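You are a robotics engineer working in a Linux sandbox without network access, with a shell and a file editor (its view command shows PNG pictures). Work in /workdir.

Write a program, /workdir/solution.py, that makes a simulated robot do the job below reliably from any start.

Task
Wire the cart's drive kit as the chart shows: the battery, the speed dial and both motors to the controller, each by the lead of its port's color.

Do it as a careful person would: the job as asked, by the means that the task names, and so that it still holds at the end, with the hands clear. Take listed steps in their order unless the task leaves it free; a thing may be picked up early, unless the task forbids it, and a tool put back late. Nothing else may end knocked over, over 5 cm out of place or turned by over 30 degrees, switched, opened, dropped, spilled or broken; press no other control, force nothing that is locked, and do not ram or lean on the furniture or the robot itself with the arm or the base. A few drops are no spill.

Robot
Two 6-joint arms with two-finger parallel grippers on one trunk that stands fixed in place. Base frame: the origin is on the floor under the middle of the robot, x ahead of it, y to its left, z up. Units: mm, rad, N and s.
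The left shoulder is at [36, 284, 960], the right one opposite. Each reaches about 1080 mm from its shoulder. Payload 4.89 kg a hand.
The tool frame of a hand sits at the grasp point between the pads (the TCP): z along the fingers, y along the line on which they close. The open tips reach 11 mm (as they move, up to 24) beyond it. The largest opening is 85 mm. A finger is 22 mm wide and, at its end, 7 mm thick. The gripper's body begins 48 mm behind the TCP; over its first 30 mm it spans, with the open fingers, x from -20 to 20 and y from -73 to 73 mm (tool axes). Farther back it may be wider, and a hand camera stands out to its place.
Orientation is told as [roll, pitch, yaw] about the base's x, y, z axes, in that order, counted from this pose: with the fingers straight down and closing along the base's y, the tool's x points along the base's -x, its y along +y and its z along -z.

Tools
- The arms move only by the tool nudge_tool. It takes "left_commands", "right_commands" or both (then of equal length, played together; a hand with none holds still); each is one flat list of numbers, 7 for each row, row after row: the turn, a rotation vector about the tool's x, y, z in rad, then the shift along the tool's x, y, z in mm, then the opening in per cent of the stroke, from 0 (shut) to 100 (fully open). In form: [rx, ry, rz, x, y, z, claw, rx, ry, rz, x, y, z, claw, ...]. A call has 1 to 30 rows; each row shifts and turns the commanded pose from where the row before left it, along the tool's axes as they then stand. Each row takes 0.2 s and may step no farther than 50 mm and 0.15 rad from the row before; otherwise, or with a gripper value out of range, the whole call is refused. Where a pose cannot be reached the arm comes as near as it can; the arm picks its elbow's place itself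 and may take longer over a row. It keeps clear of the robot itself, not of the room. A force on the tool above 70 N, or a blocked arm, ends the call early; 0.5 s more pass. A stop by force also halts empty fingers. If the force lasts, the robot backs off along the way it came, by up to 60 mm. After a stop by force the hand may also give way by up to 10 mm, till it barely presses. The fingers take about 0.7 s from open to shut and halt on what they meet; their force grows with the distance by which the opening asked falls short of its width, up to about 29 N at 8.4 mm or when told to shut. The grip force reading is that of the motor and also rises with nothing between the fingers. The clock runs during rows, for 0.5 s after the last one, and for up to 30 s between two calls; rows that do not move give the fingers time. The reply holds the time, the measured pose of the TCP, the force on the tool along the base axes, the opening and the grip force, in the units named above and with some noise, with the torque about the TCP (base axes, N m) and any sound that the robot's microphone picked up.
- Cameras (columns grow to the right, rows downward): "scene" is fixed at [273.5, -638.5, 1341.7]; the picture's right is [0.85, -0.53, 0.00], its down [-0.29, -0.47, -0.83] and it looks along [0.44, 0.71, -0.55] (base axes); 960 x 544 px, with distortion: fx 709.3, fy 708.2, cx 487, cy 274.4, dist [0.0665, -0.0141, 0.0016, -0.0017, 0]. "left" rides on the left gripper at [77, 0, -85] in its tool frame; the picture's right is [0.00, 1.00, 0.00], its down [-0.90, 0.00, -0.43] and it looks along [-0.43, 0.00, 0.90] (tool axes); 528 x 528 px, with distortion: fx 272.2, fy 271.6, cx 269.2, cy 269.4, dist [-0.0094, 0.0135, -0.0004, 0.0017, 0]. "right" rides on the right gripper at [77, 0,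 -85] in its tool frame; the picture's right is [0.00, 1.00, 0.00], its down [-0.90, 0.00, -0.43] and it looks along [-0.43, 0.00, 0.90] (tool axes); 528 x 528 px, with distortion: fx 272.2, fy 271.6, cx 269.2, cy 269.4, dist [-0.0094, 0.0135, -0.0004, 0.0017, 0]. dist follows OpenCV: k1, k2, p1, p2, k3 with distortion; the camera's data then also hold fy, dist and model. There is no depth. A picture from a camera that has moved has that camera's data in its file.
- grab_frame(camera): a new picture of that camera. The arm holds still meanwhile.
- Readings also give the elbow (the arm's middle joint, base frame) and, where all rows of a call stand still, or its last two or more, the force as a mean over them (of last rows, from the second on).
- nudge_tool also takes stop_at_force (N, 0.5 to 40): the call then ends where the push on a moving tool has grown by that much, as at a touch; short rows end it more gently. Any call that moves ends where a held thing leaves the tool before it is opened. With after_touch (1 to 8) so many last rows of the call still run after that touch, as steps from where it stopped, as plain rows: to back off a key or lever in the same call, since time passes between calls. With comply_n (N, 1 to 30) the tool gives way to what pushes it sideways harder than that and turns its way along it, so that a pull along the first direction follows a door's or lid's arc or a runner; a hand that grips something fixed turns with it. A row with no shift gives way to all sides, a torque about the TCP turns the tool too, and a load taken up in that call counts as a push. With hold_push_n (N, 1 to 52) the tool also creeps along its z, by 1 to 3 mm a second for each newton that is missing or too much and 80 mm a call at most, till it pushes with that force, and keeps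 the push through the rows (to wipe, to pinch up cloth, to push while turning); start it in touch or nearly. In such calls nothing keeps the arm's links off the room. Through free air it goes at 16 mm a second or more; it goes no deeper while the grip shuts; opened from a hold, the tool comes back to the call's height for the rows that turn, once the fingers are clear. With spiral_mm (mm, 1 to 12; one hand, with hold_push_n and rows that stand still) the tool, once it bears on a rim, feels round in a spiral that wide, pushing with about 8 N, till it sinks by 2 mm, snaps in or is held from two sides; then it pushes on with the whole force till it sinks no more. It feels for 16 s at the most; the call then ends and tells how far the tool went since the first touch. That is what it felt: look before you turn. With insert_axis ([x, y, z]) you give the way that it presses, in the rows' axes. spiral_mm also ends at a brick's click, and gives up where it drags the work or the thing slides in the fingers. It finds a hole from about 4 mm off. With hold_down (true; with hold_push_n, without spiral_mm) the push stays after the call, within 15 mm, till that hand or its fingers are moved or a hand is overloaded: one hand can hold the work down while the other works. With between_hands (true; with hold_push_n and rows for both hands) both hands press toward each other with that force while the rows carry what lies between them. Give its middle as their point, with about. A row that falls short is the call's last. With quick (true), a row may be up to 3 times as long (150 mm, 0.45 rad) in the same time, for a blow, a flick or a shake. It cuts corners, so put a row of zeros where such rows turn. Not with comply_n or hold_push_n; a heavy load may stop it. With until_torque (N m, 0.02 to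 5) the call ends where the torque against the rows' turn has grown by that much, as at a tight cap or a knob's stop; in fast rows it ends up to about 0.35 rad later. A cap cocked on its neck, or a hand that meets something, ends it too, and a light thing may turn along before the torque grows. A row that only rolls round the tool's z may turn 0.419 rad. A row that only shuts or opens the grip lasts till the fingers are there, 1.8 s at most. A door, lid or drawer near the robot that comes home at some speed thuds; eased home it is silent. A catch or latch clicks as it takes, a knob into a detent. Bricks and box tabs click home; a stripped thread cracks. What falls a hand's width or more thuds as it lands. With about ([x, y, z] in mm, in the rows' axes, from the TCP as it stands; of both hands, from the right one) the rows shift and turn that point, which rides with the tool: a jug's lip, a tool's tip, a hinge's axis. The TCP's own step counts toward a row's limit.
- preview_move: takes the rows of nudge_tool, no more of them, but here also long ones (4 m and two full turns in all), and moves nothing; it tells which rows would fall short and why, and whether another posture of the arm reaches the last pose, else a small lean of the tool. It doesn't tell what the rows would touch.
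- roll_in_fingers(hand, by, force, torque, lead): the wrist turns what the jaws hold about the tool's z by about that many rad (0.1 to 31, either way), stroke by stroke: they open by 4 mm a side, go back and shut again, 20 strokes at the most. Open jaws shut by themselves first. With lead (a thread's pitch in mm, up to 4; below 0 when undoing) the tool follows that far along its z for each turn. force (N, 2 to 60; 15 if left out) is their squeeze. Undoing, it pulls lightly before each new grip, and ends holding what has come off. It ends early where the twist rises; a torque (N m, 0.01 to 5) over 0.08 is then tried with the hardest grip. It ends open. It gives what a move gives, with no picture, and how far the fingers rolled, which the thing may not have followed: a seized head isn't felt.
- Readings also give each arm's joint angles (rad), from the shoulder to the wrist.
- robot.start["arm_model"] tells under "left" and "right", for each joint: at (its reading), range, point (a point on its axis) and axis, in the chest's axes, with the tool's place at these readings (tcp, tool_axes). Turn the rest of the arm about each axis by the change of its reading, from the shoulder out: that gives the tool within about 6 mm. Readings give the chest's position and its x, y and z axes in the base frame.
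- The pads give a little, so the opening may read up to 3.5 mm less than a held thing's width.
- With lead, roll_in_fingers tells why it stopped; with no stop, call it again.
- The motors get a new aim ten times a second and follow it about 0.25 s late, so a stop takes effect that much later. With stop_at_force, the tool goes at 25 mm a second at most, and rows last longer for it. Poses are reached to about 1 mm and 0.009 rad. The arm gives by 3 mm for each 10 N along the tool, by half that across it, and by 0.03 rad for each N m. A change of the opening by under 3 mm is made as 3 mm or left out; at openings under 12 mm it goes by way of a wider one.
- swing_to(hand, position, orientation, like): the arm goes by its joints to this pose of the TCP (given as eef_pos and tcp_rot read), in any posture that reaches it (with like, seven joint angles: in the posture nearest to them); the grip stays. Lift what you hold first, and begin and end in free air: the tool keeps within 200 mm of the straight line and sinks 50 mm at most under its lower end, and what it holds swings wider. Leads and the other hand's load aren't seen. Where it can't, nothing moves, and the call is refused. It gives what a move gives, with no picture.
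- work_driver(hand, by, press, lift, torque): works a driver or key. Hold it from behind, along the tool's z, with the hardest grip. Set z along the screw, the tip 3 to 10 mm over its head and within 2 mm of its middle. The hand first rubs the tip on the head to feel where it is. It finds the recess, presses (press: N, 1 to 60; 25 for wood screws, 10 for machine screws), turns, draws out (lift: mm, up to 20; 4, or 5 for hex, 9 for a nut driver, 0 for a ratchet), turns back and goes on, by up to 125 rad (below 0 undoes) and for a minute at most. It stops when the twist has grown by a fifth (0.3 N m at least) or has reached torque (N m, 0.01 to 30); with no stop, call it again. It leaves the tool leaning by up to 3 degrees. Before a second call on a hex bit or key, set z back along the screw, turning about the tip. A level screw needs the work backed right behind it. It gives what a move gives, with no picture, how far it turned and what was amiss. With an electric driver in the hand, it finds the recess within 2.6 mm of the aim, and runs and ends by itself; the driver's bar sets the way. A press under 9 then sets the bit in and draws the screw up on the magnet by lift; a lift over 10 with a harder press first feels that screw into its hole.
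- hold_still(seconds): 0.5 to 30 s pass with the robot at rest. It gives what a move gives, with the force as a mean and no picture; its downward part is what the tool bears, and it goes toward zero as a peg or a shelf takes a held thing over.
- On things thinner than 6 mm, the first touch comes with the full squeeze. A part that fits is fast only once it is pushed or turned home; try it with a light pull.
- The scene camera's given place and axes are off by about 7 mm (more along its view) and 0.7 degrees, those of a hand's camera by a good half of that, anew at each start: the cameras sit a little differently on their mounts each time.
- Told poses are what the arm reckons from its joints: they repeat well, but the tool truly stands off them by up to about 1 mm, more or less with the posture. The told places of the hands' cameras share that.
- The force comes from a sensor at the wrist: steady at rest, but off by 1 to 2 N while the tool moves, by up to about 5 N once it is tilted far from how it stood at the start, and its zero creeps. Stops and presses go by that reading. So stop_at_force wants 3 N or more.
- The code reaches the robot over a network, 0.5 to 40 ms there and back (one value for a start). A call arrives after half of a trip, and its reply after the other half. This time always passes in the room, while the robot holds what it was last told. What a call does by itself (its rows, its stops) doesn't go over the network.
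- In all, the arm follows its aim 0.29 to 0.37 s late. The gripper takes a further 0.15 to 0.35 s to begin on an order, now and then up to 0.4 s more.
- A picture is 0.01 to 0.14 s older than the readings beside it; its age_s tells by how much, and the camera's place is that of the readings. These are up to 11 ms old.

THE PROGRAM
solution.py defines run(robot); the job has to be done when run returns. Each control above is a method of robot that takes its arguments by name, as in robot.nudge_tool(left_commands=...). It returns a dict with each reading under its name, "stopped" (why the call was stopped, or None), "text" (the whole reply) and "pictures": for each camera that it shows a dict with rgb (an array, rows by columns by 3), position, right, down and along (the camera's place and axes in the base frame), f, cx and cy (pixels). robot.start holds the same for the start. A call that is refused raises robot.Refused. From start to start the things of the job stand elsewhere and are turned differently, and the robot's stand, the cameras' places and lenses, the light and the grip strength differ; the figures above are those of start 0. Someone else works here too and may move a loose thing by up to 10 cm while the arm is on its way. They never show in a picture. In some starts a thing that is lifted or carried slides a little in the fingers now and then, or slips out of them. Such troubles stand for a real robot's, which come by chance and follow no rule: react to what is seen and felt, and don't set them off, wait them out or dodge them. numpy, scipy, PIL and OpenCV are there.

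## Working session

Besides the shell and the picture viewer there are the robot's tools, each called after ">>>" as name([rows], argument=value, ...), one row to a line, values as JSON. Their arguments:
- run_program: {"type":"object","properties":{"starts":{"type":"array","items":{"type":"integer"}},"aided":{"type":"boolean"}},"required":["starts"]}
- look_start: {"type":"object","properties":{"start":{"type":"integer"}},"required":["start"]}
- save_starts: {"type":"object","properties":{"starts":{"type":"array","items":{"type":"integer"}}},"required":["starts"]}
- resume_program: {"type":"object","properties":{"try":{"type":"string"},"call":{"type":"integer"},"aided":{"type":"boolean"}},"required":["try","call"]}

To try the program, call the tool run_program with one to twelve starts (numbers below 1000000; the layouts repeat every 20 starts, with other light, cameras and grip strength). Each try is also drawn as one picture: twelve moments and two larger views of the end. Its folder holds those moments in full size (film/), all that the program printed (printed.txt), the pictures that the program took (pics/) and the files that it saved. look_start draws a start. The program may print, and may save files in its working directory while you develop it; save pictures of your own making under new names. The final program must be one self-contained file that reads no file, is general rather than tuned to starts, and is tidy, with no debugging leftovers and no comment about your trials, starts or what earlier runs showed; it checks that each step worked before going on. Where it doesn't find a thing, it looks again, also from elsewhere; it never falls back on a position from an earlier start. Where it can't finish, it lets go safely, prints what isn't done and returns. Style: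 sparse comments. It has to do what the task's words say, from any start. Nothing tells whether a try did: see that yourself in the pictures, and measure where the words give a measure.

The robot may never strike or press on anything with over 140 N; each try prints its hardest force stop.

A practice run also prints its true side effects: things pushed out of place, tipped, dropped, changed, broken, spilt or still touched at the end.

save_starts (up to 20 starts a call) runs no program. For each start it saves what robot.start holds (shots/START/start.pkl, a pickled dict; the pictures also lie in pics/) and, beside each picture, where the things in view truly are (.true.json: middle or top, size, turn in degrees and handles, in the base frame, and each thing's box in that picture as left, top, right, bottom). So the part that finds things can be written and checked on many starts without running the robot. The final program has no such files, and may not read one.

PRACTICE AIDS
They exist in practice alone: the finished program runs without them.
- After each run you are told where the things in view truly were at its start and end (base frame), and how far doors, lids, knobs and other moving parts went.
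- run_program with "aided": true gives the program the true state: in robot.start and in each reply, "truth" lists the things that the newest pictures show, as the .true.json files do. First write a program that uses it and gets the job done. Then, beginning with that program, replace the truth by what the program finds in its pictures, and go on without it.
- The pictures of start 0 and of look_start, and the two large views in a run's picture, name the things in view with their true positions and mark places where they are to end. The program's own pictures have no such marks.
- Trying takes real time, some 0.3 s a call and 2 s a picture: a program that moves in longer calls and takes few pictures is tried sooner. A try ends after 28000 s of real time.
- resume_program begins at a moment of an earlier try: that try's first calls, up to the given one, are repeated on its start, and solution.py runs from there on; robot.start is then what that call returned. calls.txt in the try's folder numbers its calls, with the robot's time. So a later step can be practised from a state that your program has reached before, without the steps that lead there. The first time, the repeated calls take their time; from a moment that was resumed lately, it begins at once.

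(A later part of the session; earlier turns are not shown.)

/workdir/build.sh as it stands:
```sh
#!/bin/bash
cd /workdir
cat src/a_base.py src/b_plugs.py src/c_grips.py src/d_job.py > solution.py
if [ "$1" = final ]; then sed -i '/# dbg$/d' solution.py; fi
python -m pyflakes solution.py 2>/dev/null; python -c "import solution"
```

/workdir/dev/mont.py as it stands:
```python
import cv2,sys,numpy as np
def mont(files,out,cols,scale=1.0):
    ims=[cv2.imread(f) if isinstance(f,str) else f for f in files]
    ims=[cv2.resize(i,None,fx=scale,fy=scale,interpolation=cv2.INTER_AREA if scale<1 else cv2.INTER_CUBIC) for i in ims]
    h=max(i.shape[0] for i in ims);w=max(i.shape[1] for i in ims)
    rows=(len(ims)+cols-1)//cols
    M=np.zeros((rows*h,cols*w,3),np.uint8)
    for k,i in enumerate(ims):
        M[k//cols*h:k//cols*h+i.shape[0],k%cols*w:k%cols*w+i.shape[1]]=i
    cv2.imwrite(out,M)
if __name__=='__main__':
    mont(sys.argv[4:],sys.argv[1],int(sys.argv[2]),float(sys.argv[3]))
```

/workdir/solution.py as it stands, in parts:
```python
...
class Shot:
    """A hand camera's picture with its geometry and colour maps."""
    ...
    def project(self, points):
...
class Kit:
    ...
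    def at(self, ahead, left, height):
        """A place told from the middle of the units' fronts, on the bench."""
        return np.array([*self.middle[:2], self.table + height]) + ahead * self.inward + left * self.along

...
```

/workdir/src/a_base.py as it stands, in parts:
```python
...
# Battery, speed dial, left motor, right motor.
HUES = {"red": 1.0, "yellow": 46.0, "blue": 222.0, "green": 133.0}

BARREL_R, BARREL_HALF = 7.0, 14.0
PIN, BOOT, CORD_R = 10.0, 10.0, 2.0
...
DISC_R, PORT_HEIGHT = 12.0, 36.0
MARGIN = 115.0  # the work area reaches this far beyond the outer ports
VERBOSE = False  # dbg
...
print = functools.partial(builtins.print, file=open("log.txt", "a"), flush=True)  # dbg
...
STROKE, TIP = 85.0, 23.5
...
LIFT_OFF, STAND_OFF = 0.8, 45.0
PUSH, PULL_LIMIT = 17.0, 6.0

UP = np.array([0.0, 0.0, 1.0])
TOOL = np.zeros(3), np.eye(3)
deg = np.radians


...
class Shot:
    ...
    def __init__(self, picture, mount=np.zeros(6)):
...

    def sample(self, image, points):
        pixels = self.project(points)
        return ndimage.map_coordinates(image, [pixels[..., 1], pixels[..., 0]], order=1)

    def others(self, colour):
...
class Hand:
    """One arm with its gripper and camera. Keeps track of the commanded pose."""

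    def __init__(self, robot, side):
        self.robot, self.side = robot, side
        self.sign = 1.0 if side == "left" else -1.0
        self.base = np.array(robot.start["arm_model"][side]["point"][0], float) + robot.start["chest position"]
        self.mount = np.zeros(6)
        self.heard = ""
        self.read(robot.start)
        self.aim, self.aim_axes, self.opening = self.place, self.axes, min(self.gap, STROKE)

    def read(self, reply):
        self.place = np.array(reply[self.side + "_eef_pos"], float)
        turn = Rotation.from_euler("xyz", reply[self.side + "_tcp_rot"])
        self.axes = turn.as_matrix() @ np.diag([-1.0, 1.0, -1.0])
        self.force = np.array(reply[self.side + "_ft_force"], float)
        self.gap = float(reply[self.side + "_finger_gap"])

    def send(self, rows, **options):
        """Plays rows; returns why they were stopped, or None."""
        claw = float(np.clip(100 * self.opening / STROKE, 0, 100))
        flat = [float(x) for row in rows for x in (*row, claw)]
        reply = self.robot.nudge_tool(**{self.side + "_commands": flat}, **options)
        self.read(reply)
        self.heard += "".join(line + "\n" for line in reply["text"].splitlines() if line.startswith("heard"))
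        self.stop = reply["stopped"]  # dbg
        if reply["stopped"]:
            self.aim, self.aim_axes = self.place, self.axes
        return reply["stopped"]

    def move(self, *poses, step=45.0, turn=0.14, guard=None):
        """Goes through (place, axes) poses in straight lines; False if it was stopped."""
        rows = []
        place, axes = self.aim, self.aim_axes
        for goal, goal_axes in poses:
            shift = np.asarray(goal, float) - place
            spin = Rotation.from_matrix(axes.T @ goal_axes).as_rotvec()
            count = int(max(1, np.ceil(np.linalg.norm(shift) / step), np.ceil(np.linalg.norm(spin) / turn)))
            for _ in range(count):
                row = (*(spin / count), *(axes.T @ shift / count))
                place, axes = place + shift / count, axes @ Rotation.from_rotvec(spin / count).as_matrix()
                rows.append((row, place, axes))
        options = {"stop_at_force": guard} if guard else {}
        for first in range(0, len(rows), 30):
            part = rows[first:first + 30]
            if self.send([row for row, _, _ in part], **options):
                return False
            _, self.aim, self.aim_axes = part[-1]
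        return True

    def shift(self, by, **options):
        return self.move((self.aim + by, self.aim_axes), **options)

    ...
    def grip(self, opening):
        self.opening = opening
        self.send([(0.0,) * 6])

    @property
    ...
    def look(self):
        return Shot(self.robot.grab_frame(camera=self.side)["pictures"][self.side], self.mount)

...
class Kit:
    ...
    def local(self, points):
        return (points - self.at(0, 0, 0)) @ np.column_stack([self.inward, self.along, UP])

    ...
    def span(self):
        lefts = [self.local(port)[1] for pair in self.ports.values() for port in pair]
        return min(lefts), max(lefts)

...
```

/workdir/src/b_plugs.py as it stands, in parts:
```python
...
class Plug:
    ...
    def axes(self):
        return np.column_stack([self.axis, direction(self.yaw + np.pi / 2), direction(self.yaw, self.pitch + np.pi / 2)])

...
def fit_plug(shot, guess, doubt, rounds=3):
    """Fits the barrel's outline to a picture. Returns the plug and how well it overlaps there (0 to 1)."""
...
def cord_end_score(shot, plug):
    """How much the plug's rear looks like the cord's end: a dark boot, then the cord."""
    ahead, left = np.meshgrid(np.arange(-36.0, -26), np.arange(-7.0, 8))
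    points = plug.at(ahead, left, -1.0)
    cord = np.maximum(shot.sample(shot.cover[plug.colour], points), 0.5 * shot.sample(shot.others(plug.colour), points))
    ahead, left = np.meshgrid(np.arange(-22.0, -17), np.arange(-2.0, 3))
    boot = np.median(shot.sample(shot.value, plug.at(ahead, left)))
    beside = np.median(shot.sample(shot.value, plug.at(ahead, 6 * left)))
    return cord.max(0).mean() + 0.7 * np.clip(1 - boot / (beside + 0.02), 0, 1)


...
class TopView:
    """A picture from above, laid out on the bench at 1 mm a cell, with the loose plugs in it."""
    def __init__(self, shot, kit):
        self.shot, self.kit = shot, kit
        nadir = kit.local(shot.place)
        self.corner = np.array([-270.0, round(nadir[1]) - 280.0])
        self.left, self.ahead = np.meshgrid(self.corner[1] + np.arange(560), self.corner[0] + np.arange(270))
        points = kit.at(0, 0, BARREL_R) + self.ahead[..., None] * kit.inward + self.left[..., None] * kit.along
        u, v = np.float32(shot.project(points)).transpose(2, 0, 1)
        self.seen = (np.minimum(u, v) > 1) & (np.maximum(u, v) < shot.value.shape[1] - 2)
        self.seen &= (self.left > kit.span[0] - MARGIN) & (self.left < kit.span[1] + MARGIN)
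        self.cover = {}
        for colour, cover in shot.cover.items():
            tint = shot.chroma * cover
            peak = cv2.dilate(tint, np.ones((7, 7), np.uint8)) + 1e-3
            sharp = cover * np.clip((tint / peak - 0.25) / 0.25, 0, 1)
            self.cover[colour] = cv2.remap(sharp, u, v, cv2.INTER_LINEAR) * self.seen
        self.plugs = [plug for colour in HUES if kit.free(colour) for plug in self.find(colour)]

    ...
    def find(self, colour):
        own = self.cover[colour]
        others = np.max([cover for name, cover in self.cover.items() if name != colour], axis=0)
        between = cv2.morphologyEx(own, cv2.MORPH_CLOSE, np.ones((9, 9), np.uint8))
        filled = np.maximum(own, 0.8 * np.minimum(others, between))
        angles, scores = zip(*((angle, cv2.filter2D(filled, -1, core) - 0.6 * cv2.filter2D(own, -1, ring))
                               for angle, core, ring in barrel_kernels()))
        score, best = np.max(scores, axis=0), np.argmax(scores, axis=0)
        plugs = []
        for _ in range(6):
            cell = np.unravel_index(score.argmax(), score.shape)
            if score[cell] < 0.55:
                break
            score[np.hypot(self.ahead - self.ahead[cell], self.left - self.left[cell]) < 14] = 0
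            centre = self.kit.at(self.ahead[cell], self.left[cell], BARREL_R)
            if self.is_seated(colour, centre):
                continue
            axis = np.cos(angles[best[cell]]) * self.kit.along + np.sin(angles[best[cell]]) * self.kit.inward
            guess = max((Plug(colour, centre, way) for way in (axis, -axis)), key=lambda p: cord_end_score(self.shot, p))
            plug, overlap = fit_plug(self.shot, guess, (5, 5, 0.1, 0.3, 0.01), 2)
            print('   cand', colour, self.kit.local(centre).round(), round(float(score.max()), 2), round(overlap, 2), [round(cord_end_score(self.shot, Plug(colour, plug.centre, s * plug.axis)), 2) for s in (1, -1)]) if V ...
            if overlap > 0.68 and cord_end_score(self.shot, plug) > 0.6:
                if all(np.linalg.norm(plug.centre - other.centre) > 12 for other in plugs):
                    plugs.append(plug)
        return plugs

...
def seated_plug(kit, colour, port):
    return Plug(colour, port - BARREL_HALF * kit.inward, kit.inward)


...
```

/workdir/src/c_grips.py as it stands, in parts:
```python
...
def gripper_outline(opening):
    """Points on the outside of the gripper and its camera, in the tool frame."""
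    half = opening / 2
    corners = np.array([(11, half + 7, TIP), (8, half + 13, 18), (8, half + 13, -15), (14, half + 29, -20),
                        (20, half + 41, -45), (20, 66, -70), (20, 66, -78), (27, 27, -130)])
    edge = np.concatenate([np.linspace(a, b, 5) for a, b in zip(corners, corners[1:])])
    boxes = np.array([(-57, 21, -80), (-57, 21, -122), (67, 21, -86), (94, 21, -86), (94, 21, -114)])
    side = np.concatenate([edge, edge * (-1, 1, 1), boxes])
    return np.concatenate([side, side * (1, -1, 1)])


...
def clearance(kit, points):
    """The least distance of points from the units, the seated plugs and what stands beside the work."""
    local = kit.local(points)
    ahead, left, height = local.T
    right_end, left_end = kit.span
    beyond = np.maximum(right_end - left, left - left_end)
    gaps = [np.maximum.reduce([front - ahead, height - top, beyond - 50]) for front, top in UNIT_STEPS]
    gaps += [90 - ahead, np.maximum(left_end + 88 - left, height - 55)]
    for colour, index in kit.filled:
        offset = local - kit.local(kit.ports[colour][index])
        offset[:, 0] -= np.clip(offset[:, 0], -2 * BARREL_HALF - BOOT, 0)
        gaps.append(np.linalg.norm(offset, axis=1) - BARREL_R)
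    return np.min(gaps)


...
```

>>> resume_program(try="011_start16", call=98)

```text
start 16: the program ran to its end; ended at 196 s after 7 calls; force stops 0; side effects: none; picture: runs/014_start16/film.png
truly, at the start (base frame, mm): red lead middle [671.0, 84.0, 744.0]; red plug middle [661.0, 292.0, 746.0], turned 8.0 degrees; red plug middle [679.0, -125.0, 747.0], turned -166.0 degrees; yellow lead middle [655.0, -76.0, 743.0]; yellow plug middle [648.0, 135.0, 746.0], turned -174.0 degrees; yellow plug middle [666.0, -288.0, 746.0], turned 4.0 degrees; blue lead middle [759.0, 90.0, 743.0]; blue plug middle [762.0, 302.0, 747.0], turned 0.0 degrees; blue plug middle [758.0, -122.0, 747.0], turned 0.0 degrees; green lead middle [625.0, -7.0, 743.0]; green plug middle [630.0, 204.0, 746.0], turned -2.0 degrees; green plug middle [616.0, -219.0, 746.0], turned 178.0 degrees; new bag bracket middle [710.0, 385.0, 765.0], turned -6.0 degrees; star knob middle [625.0, 460.0, 749.0], turned -90.0 degrees
truly, at the end (base frame, mm): red lead middle [711.0, 62.0, 764.0]; red plug middle [775.0, 155.0, 775.0], turned -86.0 degrees; red plug middle [771.0, 52.0, 777.0], turned 84.0 degrees; yellow lead middle [657.0, -77.0, 745.0]; yellow plug middle [648.0, 134.0, 747.0], turned -164.0 degrees; yellow plug middle [666.0, -288.0, 746.0], turned 4.0 degrees; blue lead middle [759.0, 90.0, 743.0]; blue plug middle [762.0, 302.0, 747.0], turned 0.0 degrees; blue plug middle [758.0, -122.0, 747.0], turned 0.0 degrees; green lead middle [625.0, -7.0, 743.0]; green plug middle [630.0, 204.0, 746.0], turned -2.0 degrees; green plug middle [616.0, -219.0, 746.0], turned 178.0 degrees; wiring chart middle [1043.0, 33.0, 911.0], turned -90.0 degrees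; star knob middle [625.0, 460.0, 749.0], turned -90.0 degrees; new bag bracket middle [710.0, 385.0, 765.0], turned -6.0 degrees; star knob middle [625.0, 520.0, 749.0], turned -90.0 degrees
start [755.9  52.1 797.1] [ 0.172  0.002 -0.985] [-0.2  0.1  1.2] 12.9 '' 
push4 [764.   52.8 796.2] [ 0.172  0.002 -0.985] [-0.8  0.4  1. ] 12.9 '' stopped in row 8 (right hand): the force on the tool changed by as much as was asked; the commanded pose now lies on the row's line, as far along as the tool got
['time: 189.9', "right joints allow a turn about the tool's z of: [2.618, -3.491]", 'the right tool went since the first touch: [5.7, 0.9, 1.5]', 'stopped in row 5 (right hand): it sank and bears again, or is held from two sides; the commanded pose is now the measured one'] stopped in row 5 (right hand): it sank and bears again, or is held from two sides; the commanded pose is now the measured one
hold22 [770.6  53.7 800. ] [ 0.078 -0.025 -0.997] [-2.5 -1.4  3. ] 12.9 '' stopped in row 8 (right hand): the force on the tool changed by as much as was asked; the commanded pose now lies on the row's line, as far along as the tool got
hold22 [770.9  53.9 800.3] [ 0.063 -0.03  -0.998] [-21.8  -5.5   5.4] 12.9 '' 
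hold5 [770.6  53.7 800. ] [ 0.075 -0.027 -0.997] [-5.7 -1.3  3.5] 12.9 '' 
open [770.5  53.7 799.9] [ 0.077 -0.025 -0.997] [-0.3  0.   0.6] 22.1 '' 
up [765.4  55.7 879.4] [ 0.078 -0.025 -0.997] [-0.3 -0.2  0. ] 22.1 ''
```

View /workdir/v/a.jpg

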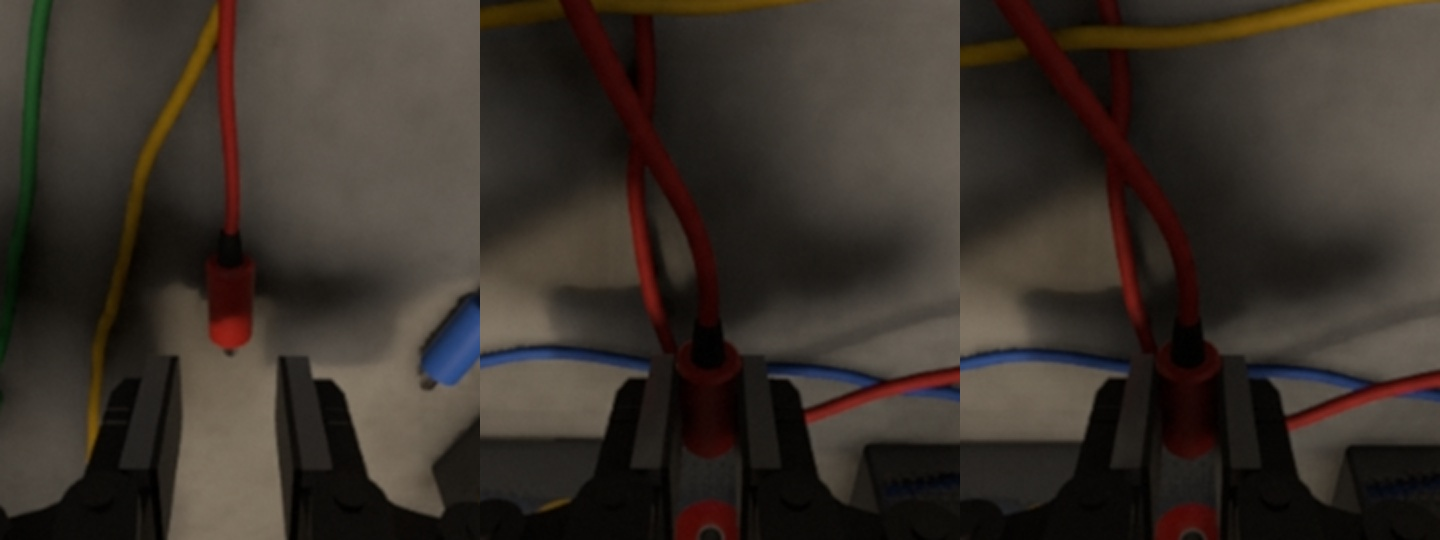

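```bash
cd /workdir && cat src/a_base.py > solution.py && cat >> solution.py <<'E'

def run(robot):
    import builtins
    h = Hand(robot, "right"); h.opening = 0
    X = np.array([1.0,0,0])
    def say(n):
        builtins.print(n, h.place.round(1), h.axes[:,2].round(3), h.force.round(1), h.gap, repr(h.heard), (h.stop or "")[:60]); h.heard = ""
    h.stop=None
    say("start")
    h.shift(12*X, step=1.5, guard=4); say("push4")
    for f in (10, 16, 22, 22, 26):
        r = robot.nudge_tool(right_commands=[0.0]*7*5, hold_push_n=f, insert_axis=list(h.axes.T @ X)); h.read(r); h.heard = str("snap" in r["text"]) + str(r["right_moment"]); say("hold%d" % f)
    h.send([(0.0,)*6]*4, hold_push_n=5, insert_axis=list(h.axes.T @ X)); say("hold5")
    h.look()
    h.grip(22); say("open")
    h.aim, h.aim_axes = h.place, h.axes
    h.shift(-80*h.axes[:,2]); say("up")
E
python -c "import solution"; rm -f log.txt
```

```text
(no output)
```

>>> resume_program(try="011_start16", call=98)

```text
start 16: the program ran to its end; ended at 194 s after 10 calls; force stops 0; side effects: none; picture: runs/015_start16/film.png
truly, at the start (base frame, mm): red lead middle [671.0, 84.0, 744.0]; red plug middle [661.0, 292.0, 746.0], turned 8.0 degrees; red plug middle [679.0, -125.0, 747.0], turned -166.0 degrees; yellow lead middle [655.0, -76.0, 743.0]; yellow plug middle [648.0, 135.0, 746.0], turned -174.0 degrees; yellow plug middle [666.0, -288.0, 746.0], turned 4.0 degrees; blue lead middle [759.0, 90.0, 743.0]; blue plug middle [762.0, 302.0, 747.0], turned 0.0 degrees; blue plug middle [758.0, -122.0, 747.0], turned 0.0 degrees; green lead middle [625.0, -7.0, 743.0]; green plug middle [630.0, 204.0, 746.0], turned -2.0 degrees; green plug middle [616.0, -219.0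, 746.0], turned 178.0 degrees; new bag bracket middle [710.0, 385.0, 765.0], turned -6.0 degrees; star knob middle [625.0, 460.0, 749.0], turned -90.0 degrees
truly, at the end (base frame, mm): red lead middle [712.0, 63.0, 764.0]; red plug middle [775.0, 155.0, 775.0], turned -86.0 degrees; red plug middle [776.0, 53.0, 777.0], turned 86.0 degrees; yellow lead middle [658.0, -77.0, 745.0]; yellow plug middle [649.0, 134.0, 747.0], turned -163.0 degrees; yellow plug middle [666.0, -288.0, 746.0], turned 4.0 degrees; blue lead middle [759.0, 90.0, 743.0]; blue plug middle [762.0, 302.0, 747.0], turned 0.0 degrees; blue plug middle [758.0, -122.0, 747.0], turned 0.0 degrees; green lead middle [625.0, -7.0, 743.0]; green plug middle [630.0, 204.0, 746.0], turned -2.0 degrees; green plug middle [616.0, -219.0, 746.0], turned 178.0 degrees; wiring chart middle [1043.0, 33.0, 911.0], turned -90.0 degrees; star knob middle [625.0, 460.0, 749.0], turned -90.0 degrees; new bag bracket middle [710.0, 385.0, 765.0], turned -6.0 degrees; star knob middle [625.0, 520.0, 749.0], turned -90.0 degrees
start [755.9  52.1 797.1] [ 0.172  0.002 -0.985] [-0.2  0.1  1.2] 12.9 '' 
push4 [763.8  52.8 797.7] [ 0.174  0.002 -0.985] [-2.7 -0.1  3.4] 12.9 '' stopped in row 8 (right hand): the force on the tool changed
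hold10 [766.1  52.9 797.9] [ 0.17   0.002 -0.985] [-8.9 -1.6  5.1] 12.9 'False[-0.18, 0.06, -0.06]' stopped in row 8 (right hand): the force on the tool changed
hold16 [768.5  52.8 798.1] [ 0.165  0.    -0.986] [-13.9  -2.6   6.9] 12.9 'False[-0.2, 0.11, -0.07]' stopped in row 8 (right hand): the force on the tool changed
hold22 [772.7  52.8 797.9] [ 0.163  0.    -0.987] [-19.3  -3.6   7.8] 12.9 'True[-0.16, 0.16, -0.07]' stopped in row 8 (right hand): the force on the tool changed
hold22 [772.8  52.9 797.9] [ 0.16  -0.002 -0.987] [-22.3  -5.4   8.2] 12.9 'False[-0.17, 0.17, -0.1]' stopped in row 8 (right hand): the force on the tool changed
hold26 [773.4  53.  797.2] [ 0.156 -0.002 -0.988] [-24.8  -4.5   7.1] 12.9 'False[-0.18, 0.23, -0.11]' stopped in row 8 (right hand): the force on the tool changed
hold5 [773.1  52.9 796.8] [ 0.172  0.003 -0.985] [-5.  -0.4  3.8] 12.9 '' 
open [773.   52.9 796.8] [ 0.172  0.002 -0.985] [-0.4  0.4  1.2] 22.1 '' 
up [760.4  52.7 874.7] [ 0.173  0.003 -0.985] [-0.3  0.4  0.8] 22.1 ''
```

```bash
cd /workdir && ./build.sh; rm -f log.txt; cat > dev/tv.py <<'E'
import sys,glob,json,pickle,os,cv2,numpy as np; sys.path[:0]=['dev','.']
import solution as S, io_
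from mont import mont
S.print=print
def top_files(d):
    out=[]
    for f in sorted(glob.glob(d+'/pics/*t.png'))[2:]:
        c=json.load(open(f[:-4]+'.json'))
        if c['position'][2]>1035 and c['along'][2]<-0.88: out.append(f)
    return out
def load(d,f):
    mounts,kd=pickle.load(open(d+'/cal.pkl','rb'))
    kit=S.Kit(**{k:kd[k] for k in ('ports','inward','middle','table')})
    return S.Shot(io_.load(f),mounts[0 if 'left' in os.path.basename(f) else 1]),kit
if __name__=='__main__':
    d=sys.argv[1]; fs=top_files(d); sel=[int(a) for a in sys.argv[2:]]
    S.VERBOSE=True; out=[]
    for i in sel:
        f=fs[i]; shot,kit=load(d,f); print(i,f)
        v=S.TopView(shot,kit)
        im=cv2.imread(f).astype(float); im=np.clip(im*150/np.percentile(im[:300],70),0,255).astype('uint8')
        im=cv2.resize(im,None,fx=1.5,fy=1.5,interpolation=cv2.INTER_CUBIC)
        for p in v.plugs:
            a,b=(shot.project(p.at(np.array([0.,34.])))*1.5).astype(int)
            cv2.arrowedLine(im,tuple(a.tolist()),tuple(b.tolist()),(255,255,255),1,tipLength=.25)
        im=im[0:465][::-1,::-1].copy(); cv2.putText(im,f'{i} '+os.path.basename(f)[:-4],(5,455),0,.5,(255,255,255),1); out.append(im)
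    mont(out,'v/a.jpg',2 if len(out)>1 else 1,1)
    if os.path.exists('log.txt'): os.remove('log.txt')
E
grep -n "^view" runs/011_start16/log.txt | awk '{print NR-1": "$0}' | sed -n '15,28p' | cut -c1-100; python dev/tv.py runs/011_start16 19 22 21 24
```

```text
14: 50:view left -29 [('b', -12, -76, -89), ('g', -174, -212, -92), ('g', -161, 214, 89)]
15: 52:view right -52 [('b', -11, -74, -87), ('g', -173, -210, -92)]
16: 56:view right -29 [('b', -18, 52, -37), ('g', -174, -213, -91), ('g', -159, 216, -92)]
17: 60:view right -29 [('b', -18, 52, -38), ('g', -174, -213, -92)]
18: 65:view right -29 [('b', -171, 29, -55), ('g', -173, -213, -92), ('g', -159, 216, -94)]
19: 69:view right -29 [('b', -121, 57, -51), ('g', -174, -212, -92), ('g', -159, 217, -93)]
20: 74:view right -170 [('g', -174, -216, -89)]
21: 80:view left 42 []
22: 81:view right -158 []
23: 82:view right -200 [('g', -135, 6, 81)]
24: 83:view right 6 []
25: 84:view left 290 []
26: 86:view right -72 []
27: 90:view left 42 [('g', -140, -87, 34)]
19 runs/011_start16/pics/312_right.png
   cand red [-73.  29.   7.] 0.46 0.94 [np.float32(0.57), np.float32(0.28)]
   cand blue [-120.   57.    7.] 0.43 0.93 [np.float32(1.47), np.float32(0.17)]
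   cand green [-174. -215.    7.] 0.68 0.94 [np.float32(1.43), np.float32(0.1)]
   cand green [-159.  209.    7.] 0.46 0.89 [np.float32(0.7), np.float32(1.43)]
22 runs/011_start16/pics/358_right.png
   cand red [-59. -40.   7.] 0.59 0.92 [np.float32(1.46), np.float32(0.21)]
   cand red [-255. -322.    7.] 0.56 0.86 [np.float32(0.89), np.float32(0.24)]
   cand red [-249. -307.    7.] 0.45 0.83 [np.float32(1.0), np.float32(0.06)]
   cand green [-135.   12.    7.] 0.89 0.94 [np.float32(0.57), np.float32(0.23)]
21 runs/011_start16/pics/355_left.png
   cand red [-59. -43.   7.] 0.47 0.93 [np.float32(1.42), np.float32(0.78)]
   cand green [-135.    6.    7.] 0.37 0.91 [np.float32(0.56), np.float32(0.15)]
24 runs/011_start16/pics/363_right.png
   cand red [-59. -41.   7.] 0.49 0.93 [np.float32(1.38), np.float32(0.23)]
   cand green [-135.    9.    7.] 0.39 0.9 [np.float32(0.52), np.float32(0.09)]
```

View /workdir/v/a.jpg

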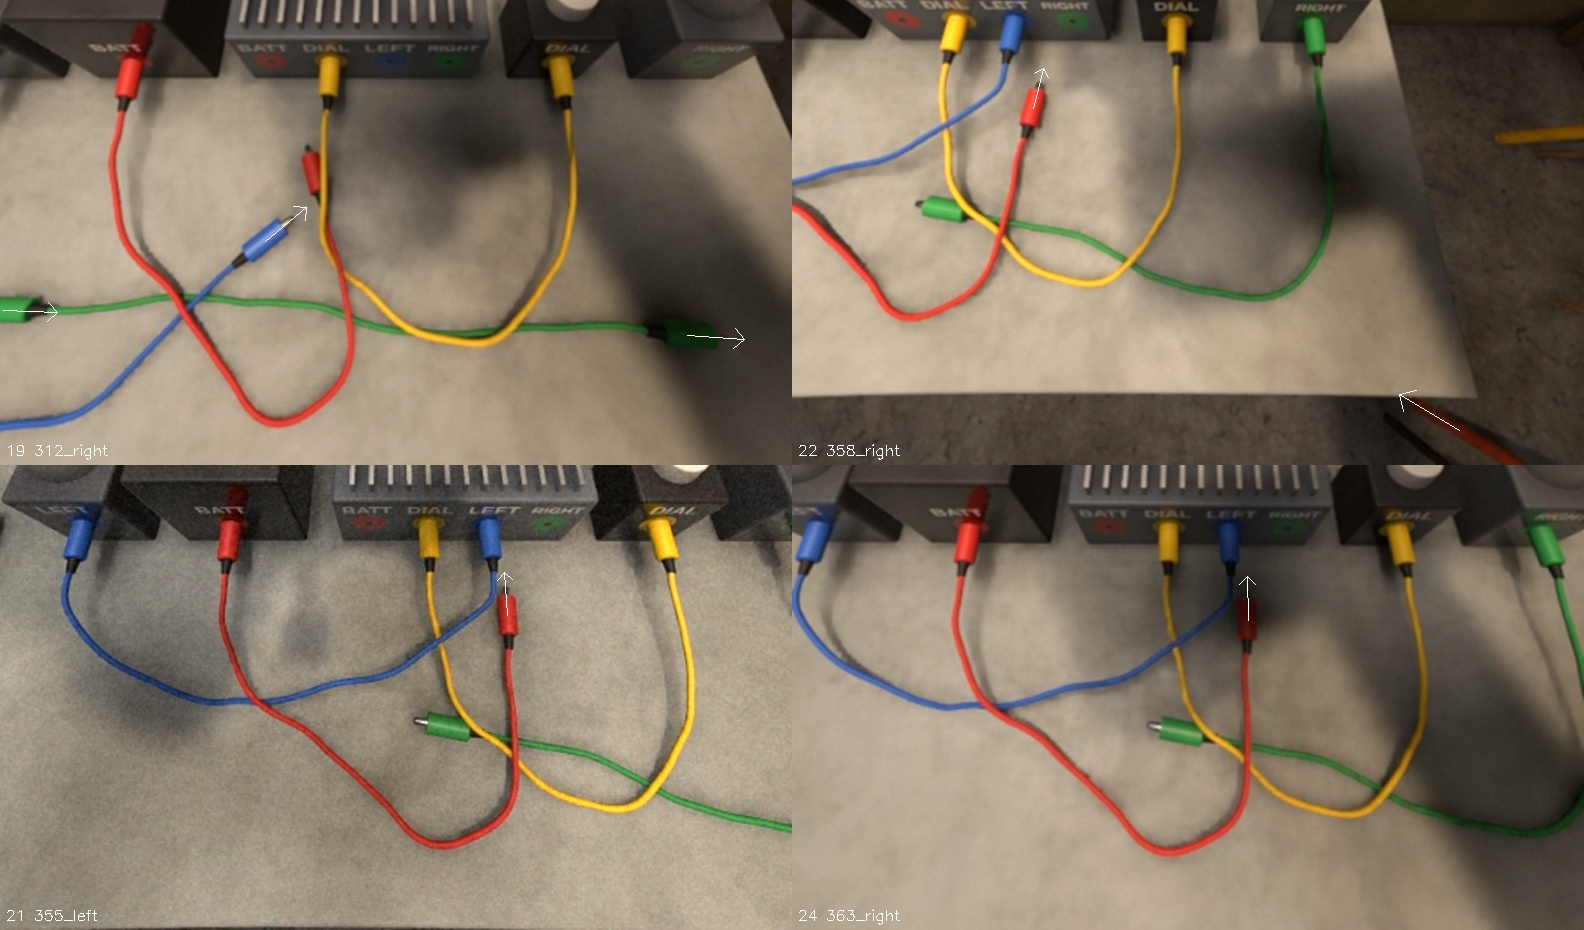

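```bash
cd /workdir && python - <<'E'
import json,glob
for s in range(20):
    things={}
    for f in glob.glob(f'shots/{s}/pics/*.true.json'):
        j=json.load(open(f)); j=j if isinstance(j,list) else j.get('things',j)
        for t in j:
            if 'plug' in t['name'] or 'bracket' in t['name']:
                m=t.get('middle') or t.get('top'); things[(t['name'],round(m[0]),round(m[1]))]=1
    br=[k for k in things if 'bracket' in k[0]]
    ox,oy=(br[0][1]-710,br[0][2]-385) if br else (0,0)
    print(s,(ox,oy),' '.join(f"{n[0]}{x-790-ox},{y-oy}" for n,x,y in sorted(things,key=lambda k:('ryblg'.find(k[0][0]),k[2])) if 'plug' in n))
E
```

```text
Traceback (most recent call last):
  File "<stdin>", line 8, in <module>
TypeError: 'NoneType' object is not subscriptable
```

```bash
cd /workdir && head -c 700 shots/0/pics/*scene.true.json; echo; ls shots/0/pics
```

```text
{"time_s": 0.0, "things": [{"name": "red lead", "centre": [687.0, -74.0, 745.0], "corners": [[680.0, -263.0, 746.0], [734.0, 108.0, 747.0], [734.0, 108.0, 747.0], [680.0, -263.0, 746.0]], "top_z": 747.0, "box": [476, 287, 621, 469]}, {"name": "red plug", "centre": [744.0, 127.0, 747.0], "size": [14.0, 14.0, 48.0], "yaw": 155.0, "tilt": 89, "foot_top_z": [737.0, 757.0], "box": [473, 270, 483, 289]}, {"name": "red plug", "centre": [680.0, -284.0, 746.0], "size": [14.0, 14.0, 48.0], "yaw": 1.0, "tilt": 90, "foot_top_z": [737.0, 756.0], "box": [619, 465, 654, 500]}, {"name": "yellow lead", "centre": [717.0, 83.0, 743.0], "corners": [[708.0, -107.0, 747.0], [726.0, 272.0, 747.0], [726.0, 272.0, 7
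000_left.json
000_left.png
000_left.true.json
000_right.json
000_right.png
000_right.true.json
000_scene.json
000_scene.png
000_scene.true.json
```

```bash
cd /workdir && python - <<'E'
import json,glob
for s in range(20):
    things={}
    for f in glob.glob(f'shots/{s}/pics/*.true.json'):
        for t in json.load(open(f))['things']:
            if 'plug' in t['name'] or 'bracket' in t['name']:
                m=t['centre']; things[(t['name'],round(m[0]),round(m[1]))]=1
    br=[k for k in things if 'bracket' in k[0]]
    ox,oy=(br[0][1]-710,br[0][2]-385) if br else (0,0)
    print(s,(ox,oy),' '.join(f"{n[0]}{x-790-ox},{y-oy}" for n,x,y in sorted(things,key=lambda k:('ryblg'.find(k[0][0]),k[2])) if 'plug' in n))
E
```

```text
0 (0, 0) r-110,-284 r-46,127 y-84,-129 y-63,294 b-93,-222 b-119,201 g-192,-215 g-200,208
1 (0, 0) r-108,-249 r-112,174 y-143,-132 y-168,290 b-46,-122 b-77,301 g-174,-213 g-208,209
2 (50, -100) r-113,-122 r-109,301 y-68,-295 y-71,129 b-53,-213 b-57,211 g-205,-230 g-169,192
3 (0, 0) r-99,-202 r-104,222 y-149,-159 y-192,263 b-65,-201 b-41,222 g-209,-173 g-155,245
4 (50, -50) r-110,-242 r-108,181 y-144,-172 y-125,251 b-72,-141 b-38,281 g-180,-245 g-194,178
5 (0, -100) r-90,-176 r-129,246 y-120,-285 y-127,137 b-79,-241 b-37,180 g-193,-275 g-177,148
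6 (0, -100) r-41,-142 r-38,282 y-44,-301 y-122,115 b-112,-226 b-75,184 g-178,-276 g-199,147
7 (0, 0) r-93,-153 r-91,270 y-152,-172 y-125,250 b-44,-265 b-46,159 g-206,-216 g-213,208
8 (50, -50) r-88,-130 r-36,290 y-146,-160 y-94,261 b-102,-230 b-85,193 g-207,-207 g-190,216
9 (50, -50) r-116,-128 r-36,288 y-159,-196 y-134,227 b-82,-224 b-67,199 g-198,-253 g-169,170
10 (0, 0) r-72,-271 r-98,152 y-131,-272 y-135,151 b-51,-135 b-98,283 g-191,-205 g-152,217
11 (0, -50) r-100,-205 r-107,219 y-150,-281 y-129,142 b-61,-133 b-26,289 g-206,-206 g-163,215
12 (0, -50) r-91,-128 r-113,296 y-132,-211 y-117,212 b-33,-177 b-33,246 g-141,-291 g-189,130
13 (0, 0) r-90,-271 r-36,149 y-138,-294 y-118,129 b-18,-156 b-86,250 g-195,-197 g-189,227
14 (0, 0) r-80,-297 r-46,119 y-135,-154 y-125,269 b-40,-172 b-46,251 g-103,-217 g-153,199
15 (0, 0) r-42,-128 r-70,295 y-126,-219 y-122,204 b-107,-289 b-72,133 g-173,-263 g-195,160
16 (0, 0) r-111,-125 r-129,292 y-124,-288 y-142,135 b-32,-122 b-28,302 g-174,-219 g-160,204
17 (0, 0) r-67,-302 r-107,120 y-121,-262 y-142,161 b-64,-208 b-75,215 g-167,-248 g-184,176
18 (0, 0) r-31,-114 r-35,309 y-41,-287 y-74,130 b-70,-177 b-112,245 g-191,-225 g-187,199
19 (0, 0) r-97,-221 r-94,203 y-148,-247 y-157,176 b-47,-276 b-60,147 g-187,-265 g-208,158
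```

```bash
cd /workdir && cat > dev/depth.py <<'E'
import sys; sys.path[:0]=['dev','.']
from tv import *
for d in sys.argv[1:]:
    fs=top_files(d)[-3:]; res={}
    for f in fs:
        shot,kit=load(d,f); nad=kit.local(shot.place)[1]
        for c,pair in kit.ports.items():
            for i,port in enumerate(pair):
                if abs(kit.local(port)[1]-nad)<150:
                    g=S.seated_plug(kit,c,port); p,o=S.fit_plug(shot,g,(4,1,.1,.03,.01))
                    res.setdefault((c[0],i),[]).append(f"{(p.centre-g.centre)@kit.inward:.1f}({o:.2f})")
    print(d[5:],' '.join(f"{k[0]}{k[1]}:"+'/'.join(v) for k,v in sorted(res.items())))
if os.path.exists('log.txt'): os.remove('log.txt')
E
python dev/depth.py runs/011_start* runs/010_start{0,13,18}
```

```text
011_start14 b0:3.7(0.83) b1:10.9(0.82) g0:4.5(0.85) g1:3.6(0.88)/3.6(0.88) r0:4.3(0.84)/4.2(0.84) r1:12.1(0.82)/5.1(0.81) y0:5.0(0.83) y1:4.1(0.84)
011_start16 b0:3.5(0.82) b1:7.8(0.79) g0:3.6(0.85) g1:4.1(0.88)/3.4(0.86) r0:4.8(0.86)/4.3(0.85) r1:3.8(0.81) y0:4.7(0.84) y1:3.6(0.84)
011_start18 b0:3.8(0.83) b1:6.4(0.82) g0:3.8(0.84) g1:3.5(0.87)/3.4(0.85) r0:3.6(0.85)/3.2(0.82) r1:3.7(0.83) y0:4.2(0.85) y1:3.3(0.86)
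011_start2 b0:4.4(0.84) b1:6.1(0.81) g0:3.3(0.83) g1:3.5(0.88)/4.0(0.86) r0:4.5(0.85)/3.5(0.86) r1:4.0(0.82) y0:4.5(0.84) y1:4.2(0.86)
011_start7 b0:3.7(0.82) b1:6.5(0.80) g0:3.6(0.85) g1:3.7(0.87)/2.9(0.86) r0:3.7(0.86)/4.0(0.85) r1:4.2(0.82) y0:4.4(0.83) y1:3.3(0.85)
011_start9 b0:3.9(0.80) b1:9.3(0.80) g0:4.1(0.83) g1:3.9(0.88)/3.7(0.88) r0:4.4(0.84)/4.1(0.85) r1:5.6(0.80) y0:5.9(0.81) y1:4.0(0.84)
010_start0 b0:2.7(0.82) b1:5.1(0.81) g0:3.8(0.84) g1:3.6(0.87)/2.8(0.86) r0:3.7(0.87)/3.8(0.86) r1:3.6(0.83) y0:3.7(0.84) y1:3.0(0.87)
010_start13 b0:3.2(0.82) b1:6.4(0.82) g0:4.2(0.85) g1:3.5(0.88)/3.1(0.87) r0:4.0(0.84)/4.1(0.86) r1:4.3(0.83) y0:4.9(0.82) y1:3.3(0.86)
010_start18 b0:4.3(0.83) b1:7.0(0.79) g0:3.5(0.83) g1:4.2(0.87)/3.5(0.86) r0:3.3(0.91)/2.9(0.89) r1:3.3(0.82) y0:4.7(0.84) y1:3.5(0.84)
```

```bash
cd /workdir && cat > dev/depth.py <<'E'
import sys; sys.path[:0]=['dev','.']
from tv import *
def proud(shot,kit,c,port):
    ahead,left=np.meshgrid(np.arange(-30.0,0,.5),np.arange(-6.0,6.1,1))
    tint=shot.sample(shot.chroma*shot.cover[c],S.seated_plug(kit,c,port).at(ahead,left))
    inner=tint[:,-12:].mean()
    wide=(tint>0.4*inner).mean(0)>0.6
    return -ahead[0][wide].min()-14 if wide.any() else None
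for d in sys.argv[1:]:
    fs=top_files(d)[-3:]; res={}
    for f in fs:
        shot,kit=load(d,f); nad=kit.local(shot.place)[1]
        for c,pair in kit.ports.items():
            for i,port in enumerate(pair):
                if abs(kit.local(port)[1]-nad)<150:
                    res.setdefault((c[0],i),[]).append(f"{proud(shot,kit,c,port)}")
    print(d[5:],' '.join(f"{k[0]}{k[1]}:"+'/'.join(v) for k,v in sorted(res.items())))
if os.path.exists('log.txt'): os.remove('log.txt')
E
python dev/depth.py runs/011_start* runs/010_start{0,13,18}
```

```text
011_start14 b0:-1.0 b1:-0.5 g0:-1.5 g1:-1.5/-1.5 r0:0.5/-0.5 r1:0.5/0.0 y0:-0.5 y1:0.0
011_start16 b0:-0.5 b1:-1.5 g0:-2.0 g1:-2.0/-1.5 r0:-1.5/-2.0 r1:1.0 y0:-1.5 y1:1.0
011_start18 b0:-1.0 b1:-1.5 g0:-1.5 g1:-0.5/-0.5 r0:-1.5/-0.5 r1:-0.5 y0:-1.5 y1:-1.0
011_start2 b0:-2.0 b1:-1.5 g0:-0.5 g1:-1.0/-1.0 r0:-2.0/-1.0 r1:-1.0 y0:-0.5 y1:-1.5
011_start7 b0:-0.5 b1:-1.5 g0:-0.5 g1:-1.0/-0.5 r0:-1.0/-1.0 r1:0.0 y0:-1.0 y1:-1.0
011_start9 b0:0.5 b1:-1.0 g0:-1.5 g1:-1.5/-1.5 r0:-1.5/-1.5 r1:-1.5 y0:-1.0 y1:0.0
010_start0 b0:0.0 b1:-0.5 g0:-1.0 g1:-1.0/-0.5 r0:-1.0/-1.0 r1:-1.0 y0:-0.5 y1:-0.5
010_start13 b0:-0.5 b1:-1.5 g0:-0.5 g1:-1.0/-0.5 r0:-1.0/-1.5 r1:-1.0 y0:0.5 y1:-1.0
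010_start18 b0:-2.0 b1:-2.5 g0:0.5 g1:-2.0/-2.0 r0:-3.0/14.0 r1:1.0 y0:-1.5 y1:13.0
```

```bash
cd /workdir && python - <<'E'
import re
def sub(f, old, new, n=1):
    s=open(f).read(); assert s.count(old)>=1, (f, old); open(f,'w').write(s.replace(old,new) if n==0 else s.replace(old,new,n))
A,B,C,D='src/a_base.py','src/b_plugs.py','src/c_grips.py','src/d_job.py'
sub(A,'''"green": 133.0}
''','''"green": 133.0}
FIRST_SIDE = {"red": 1, "yellow": -1, "blue": 1, "green": -1}  # the end to plug in first: 1 left, -1 right
''')
sub(A,'MARGIN = 115.0  # the work area reaches this far beyond the outer ports','MARGIN, DEPTH = 115.0, 240.0  # the work area reaches this far beside the outer ports, and before them')
sub(A,'PUSH, PULL_LIMIT = 17.0, 6.0','PULL_LIMIT = 6.0')
sub(A,'TOOL = np.zeros(3), np.eye(3)\n','TOOL = np.zeros(3), np.eye(3)\nSTILL = (0.0,) * 6\n')
sub(A,'''    def sample(self, image, points):
        pixels = self.project(points)
        return ndimage.map_coordinates(image, [pixels[..., 1], pixels[..., 0]], order=1)
''','''    def sample(self, image, points, beyond=0.0):
        pixels = self.project(points)
        return ndimage.map_coordinates(image, [pixels[..., 1], pixels[..., 0]], order=1, cval=beyond)
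''')
sub(A,'''    def __init__(self, robot, side):
        self.robot, self.side = robot, side
''','''    def __init__(self, robot, side, sounds):
        self.robot, self.side, self.sounds = robot, side, sounds
''')
sub(A,'''        self.heard = ""
        self.read(robot.start)''','''        self.read(robot.start)''')
sub(A,'''        self.force = np.array(reply[self.side + "_ft_force"], float)
''','''        self.force = np.array(reply[self.side + "_ft_force"], float)  # dbg
''')
s=open(A).read()
i,j=s.index('    def send(self'),s.index('    def move(self')
s=s[:i]+'''    def listen(self, reply):
        for line in reply["text"].splitlines():
            if line.startswith("heard"):
                self.sounds.update(line.replace(",", " ").split()[1:])
                print("   <" + line + ">", end="")  # dbg
        return reply

    def send(self, rows, **options):
        """Plays rows; returns why they were stopped or refused, or None."""
        claw = float(np.clip(100 * self.opening / STROKE, 0, 100))
        flat = [float(x) for row in rows for x in (*row, claw)]
        try:
            reply = self.listen(self.robot.nudge_tool(**{self.side + "_commands": flat}, **options))
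        except self.robot.Refused as refusal:
            print("REFUSED", refusal)  # dbg
            return f"refused: {refusal}"
        self.read(reply)
        self.stop = reply["stopped"] and reply["stopped"].split("):")[-1][:40]  # dbg
        if reply["stopped"]:
            self.aim, self.aim_axes = self.place, self.axes
        return reply["stopped"]

'''+s[j:]
s=s.replace('''        self.send([(0.0,) * 6])
''','''        self.send([STILL])

    def press(self, way, force, **options):
        """Pushes one way with a steady force."""
        self.send([STILL] * 5, hold_push_n=force, insert_axis=(self.axes.T @ way).tolist(), **options)
        self.aim, self.aim_axes = self.place, self.axes
''')
s=s.replace('''        return Shot(self.robot.grab_frame(camera=self.side)["pictures"][self.side], self.mount)''','''        reply = self.listen(self.robot.grab_frame(camera=self.side))
        return Shot(reply["pictures"][self.side], self.mount)''')
open(A,'w').write(s)

sub(B,'boot = np.median(shot.sample(shot.value, plug.at(ahead, left)))','boot = np.median(shot.sample(shot.value, plug.at(ahead, left), beyond=1.0))')
sub(B,'''        self.seen &= (self.left > kit.span[0] - MARGIN) & (self.left < kit.span[1] + MARGIN)
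''','''        self.seen &= (self.left > kit.span[0] - MARGIN) & (self.left < kit.span[1] + MARGIN) & (self.ahead > -DEPTH)
''')
sub(B,'if overlap > 0.68 and cord_end_score(self.shot, plug) > 0.6:','if overlap > 0.68 and cord_end_score(self.shot, plug) > (0.35 if overlap > 0.86 else 0.6):')
s=open(B).read().rstrip()+'''


def standing_out(shot, kit, colour, port):
    """How far the barrel in a port stands out beyond its seat."""
    ahead, left = np.meshgrid(-np.arange(0, 30, 0.5), np.arange(-6.0, 7))
    tint = shot.sample(shot.chroma * shot.cover[colour], seated_plug(kit, colour, port).at(ahead, left))
    wide = (tint > 0.4 * tint[:, :12].mean()).mean(0) > 0.6
    return 0.5 * np.argmin(wide[12:]) + 6.5 - BARREL_HALF
'''
open(B,'w').write(s)
sub(C,'\n\n# -----','\n\n# -----') if False else None
sub(C,'''    side = np.concatenate([edge, edge * (-1, 1, 1), boxes])''','''    between = np.array([(x, y, z) for x in (-11, 0, 11) for y in (0, half) for z in (-30, -15, 0, 12)])
    side = np.concatenate([edge, edge * (-1, 1, 1), boxes, between])''')
sub(C,'"""Points on the outside of the gripper and its camera, in the tool frame."""','"""Points on the gripper, between its fingers and on its camera, in the tool frame."""')
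sub(C,'offset[:, 0] -= np.clip(offset[:, 0], -2 * BARREL_HALF - BOOT, 0)','offset[:, 0] -= np.clip(offset[:, 0], -2 * (BARREL_HALF + BOOT), 0)')
E
tail -5 src/b_plugs.py; head -5 src/c_grips.py
```

```text
    """How far the barrel in a port stands out beyond its seat."""
    ahead, left = np.meshgrid(-np.arange(0, 30, 0.5), np.arange(-6.0, 7))
    tint = shot.sample(shot.chroma * shot.cover[colour], seated_plug(kit, colour, port).at(ahead, left))
    wide = (tint > 0.4 * tint[:, :12].mean()).mean(0) > 0.6
    return 0.5 * np.argmin(wide[12:]) + 6.5 - BARREL_HALF


# ---------------------------------------------------------------- grips

@dataclass
```

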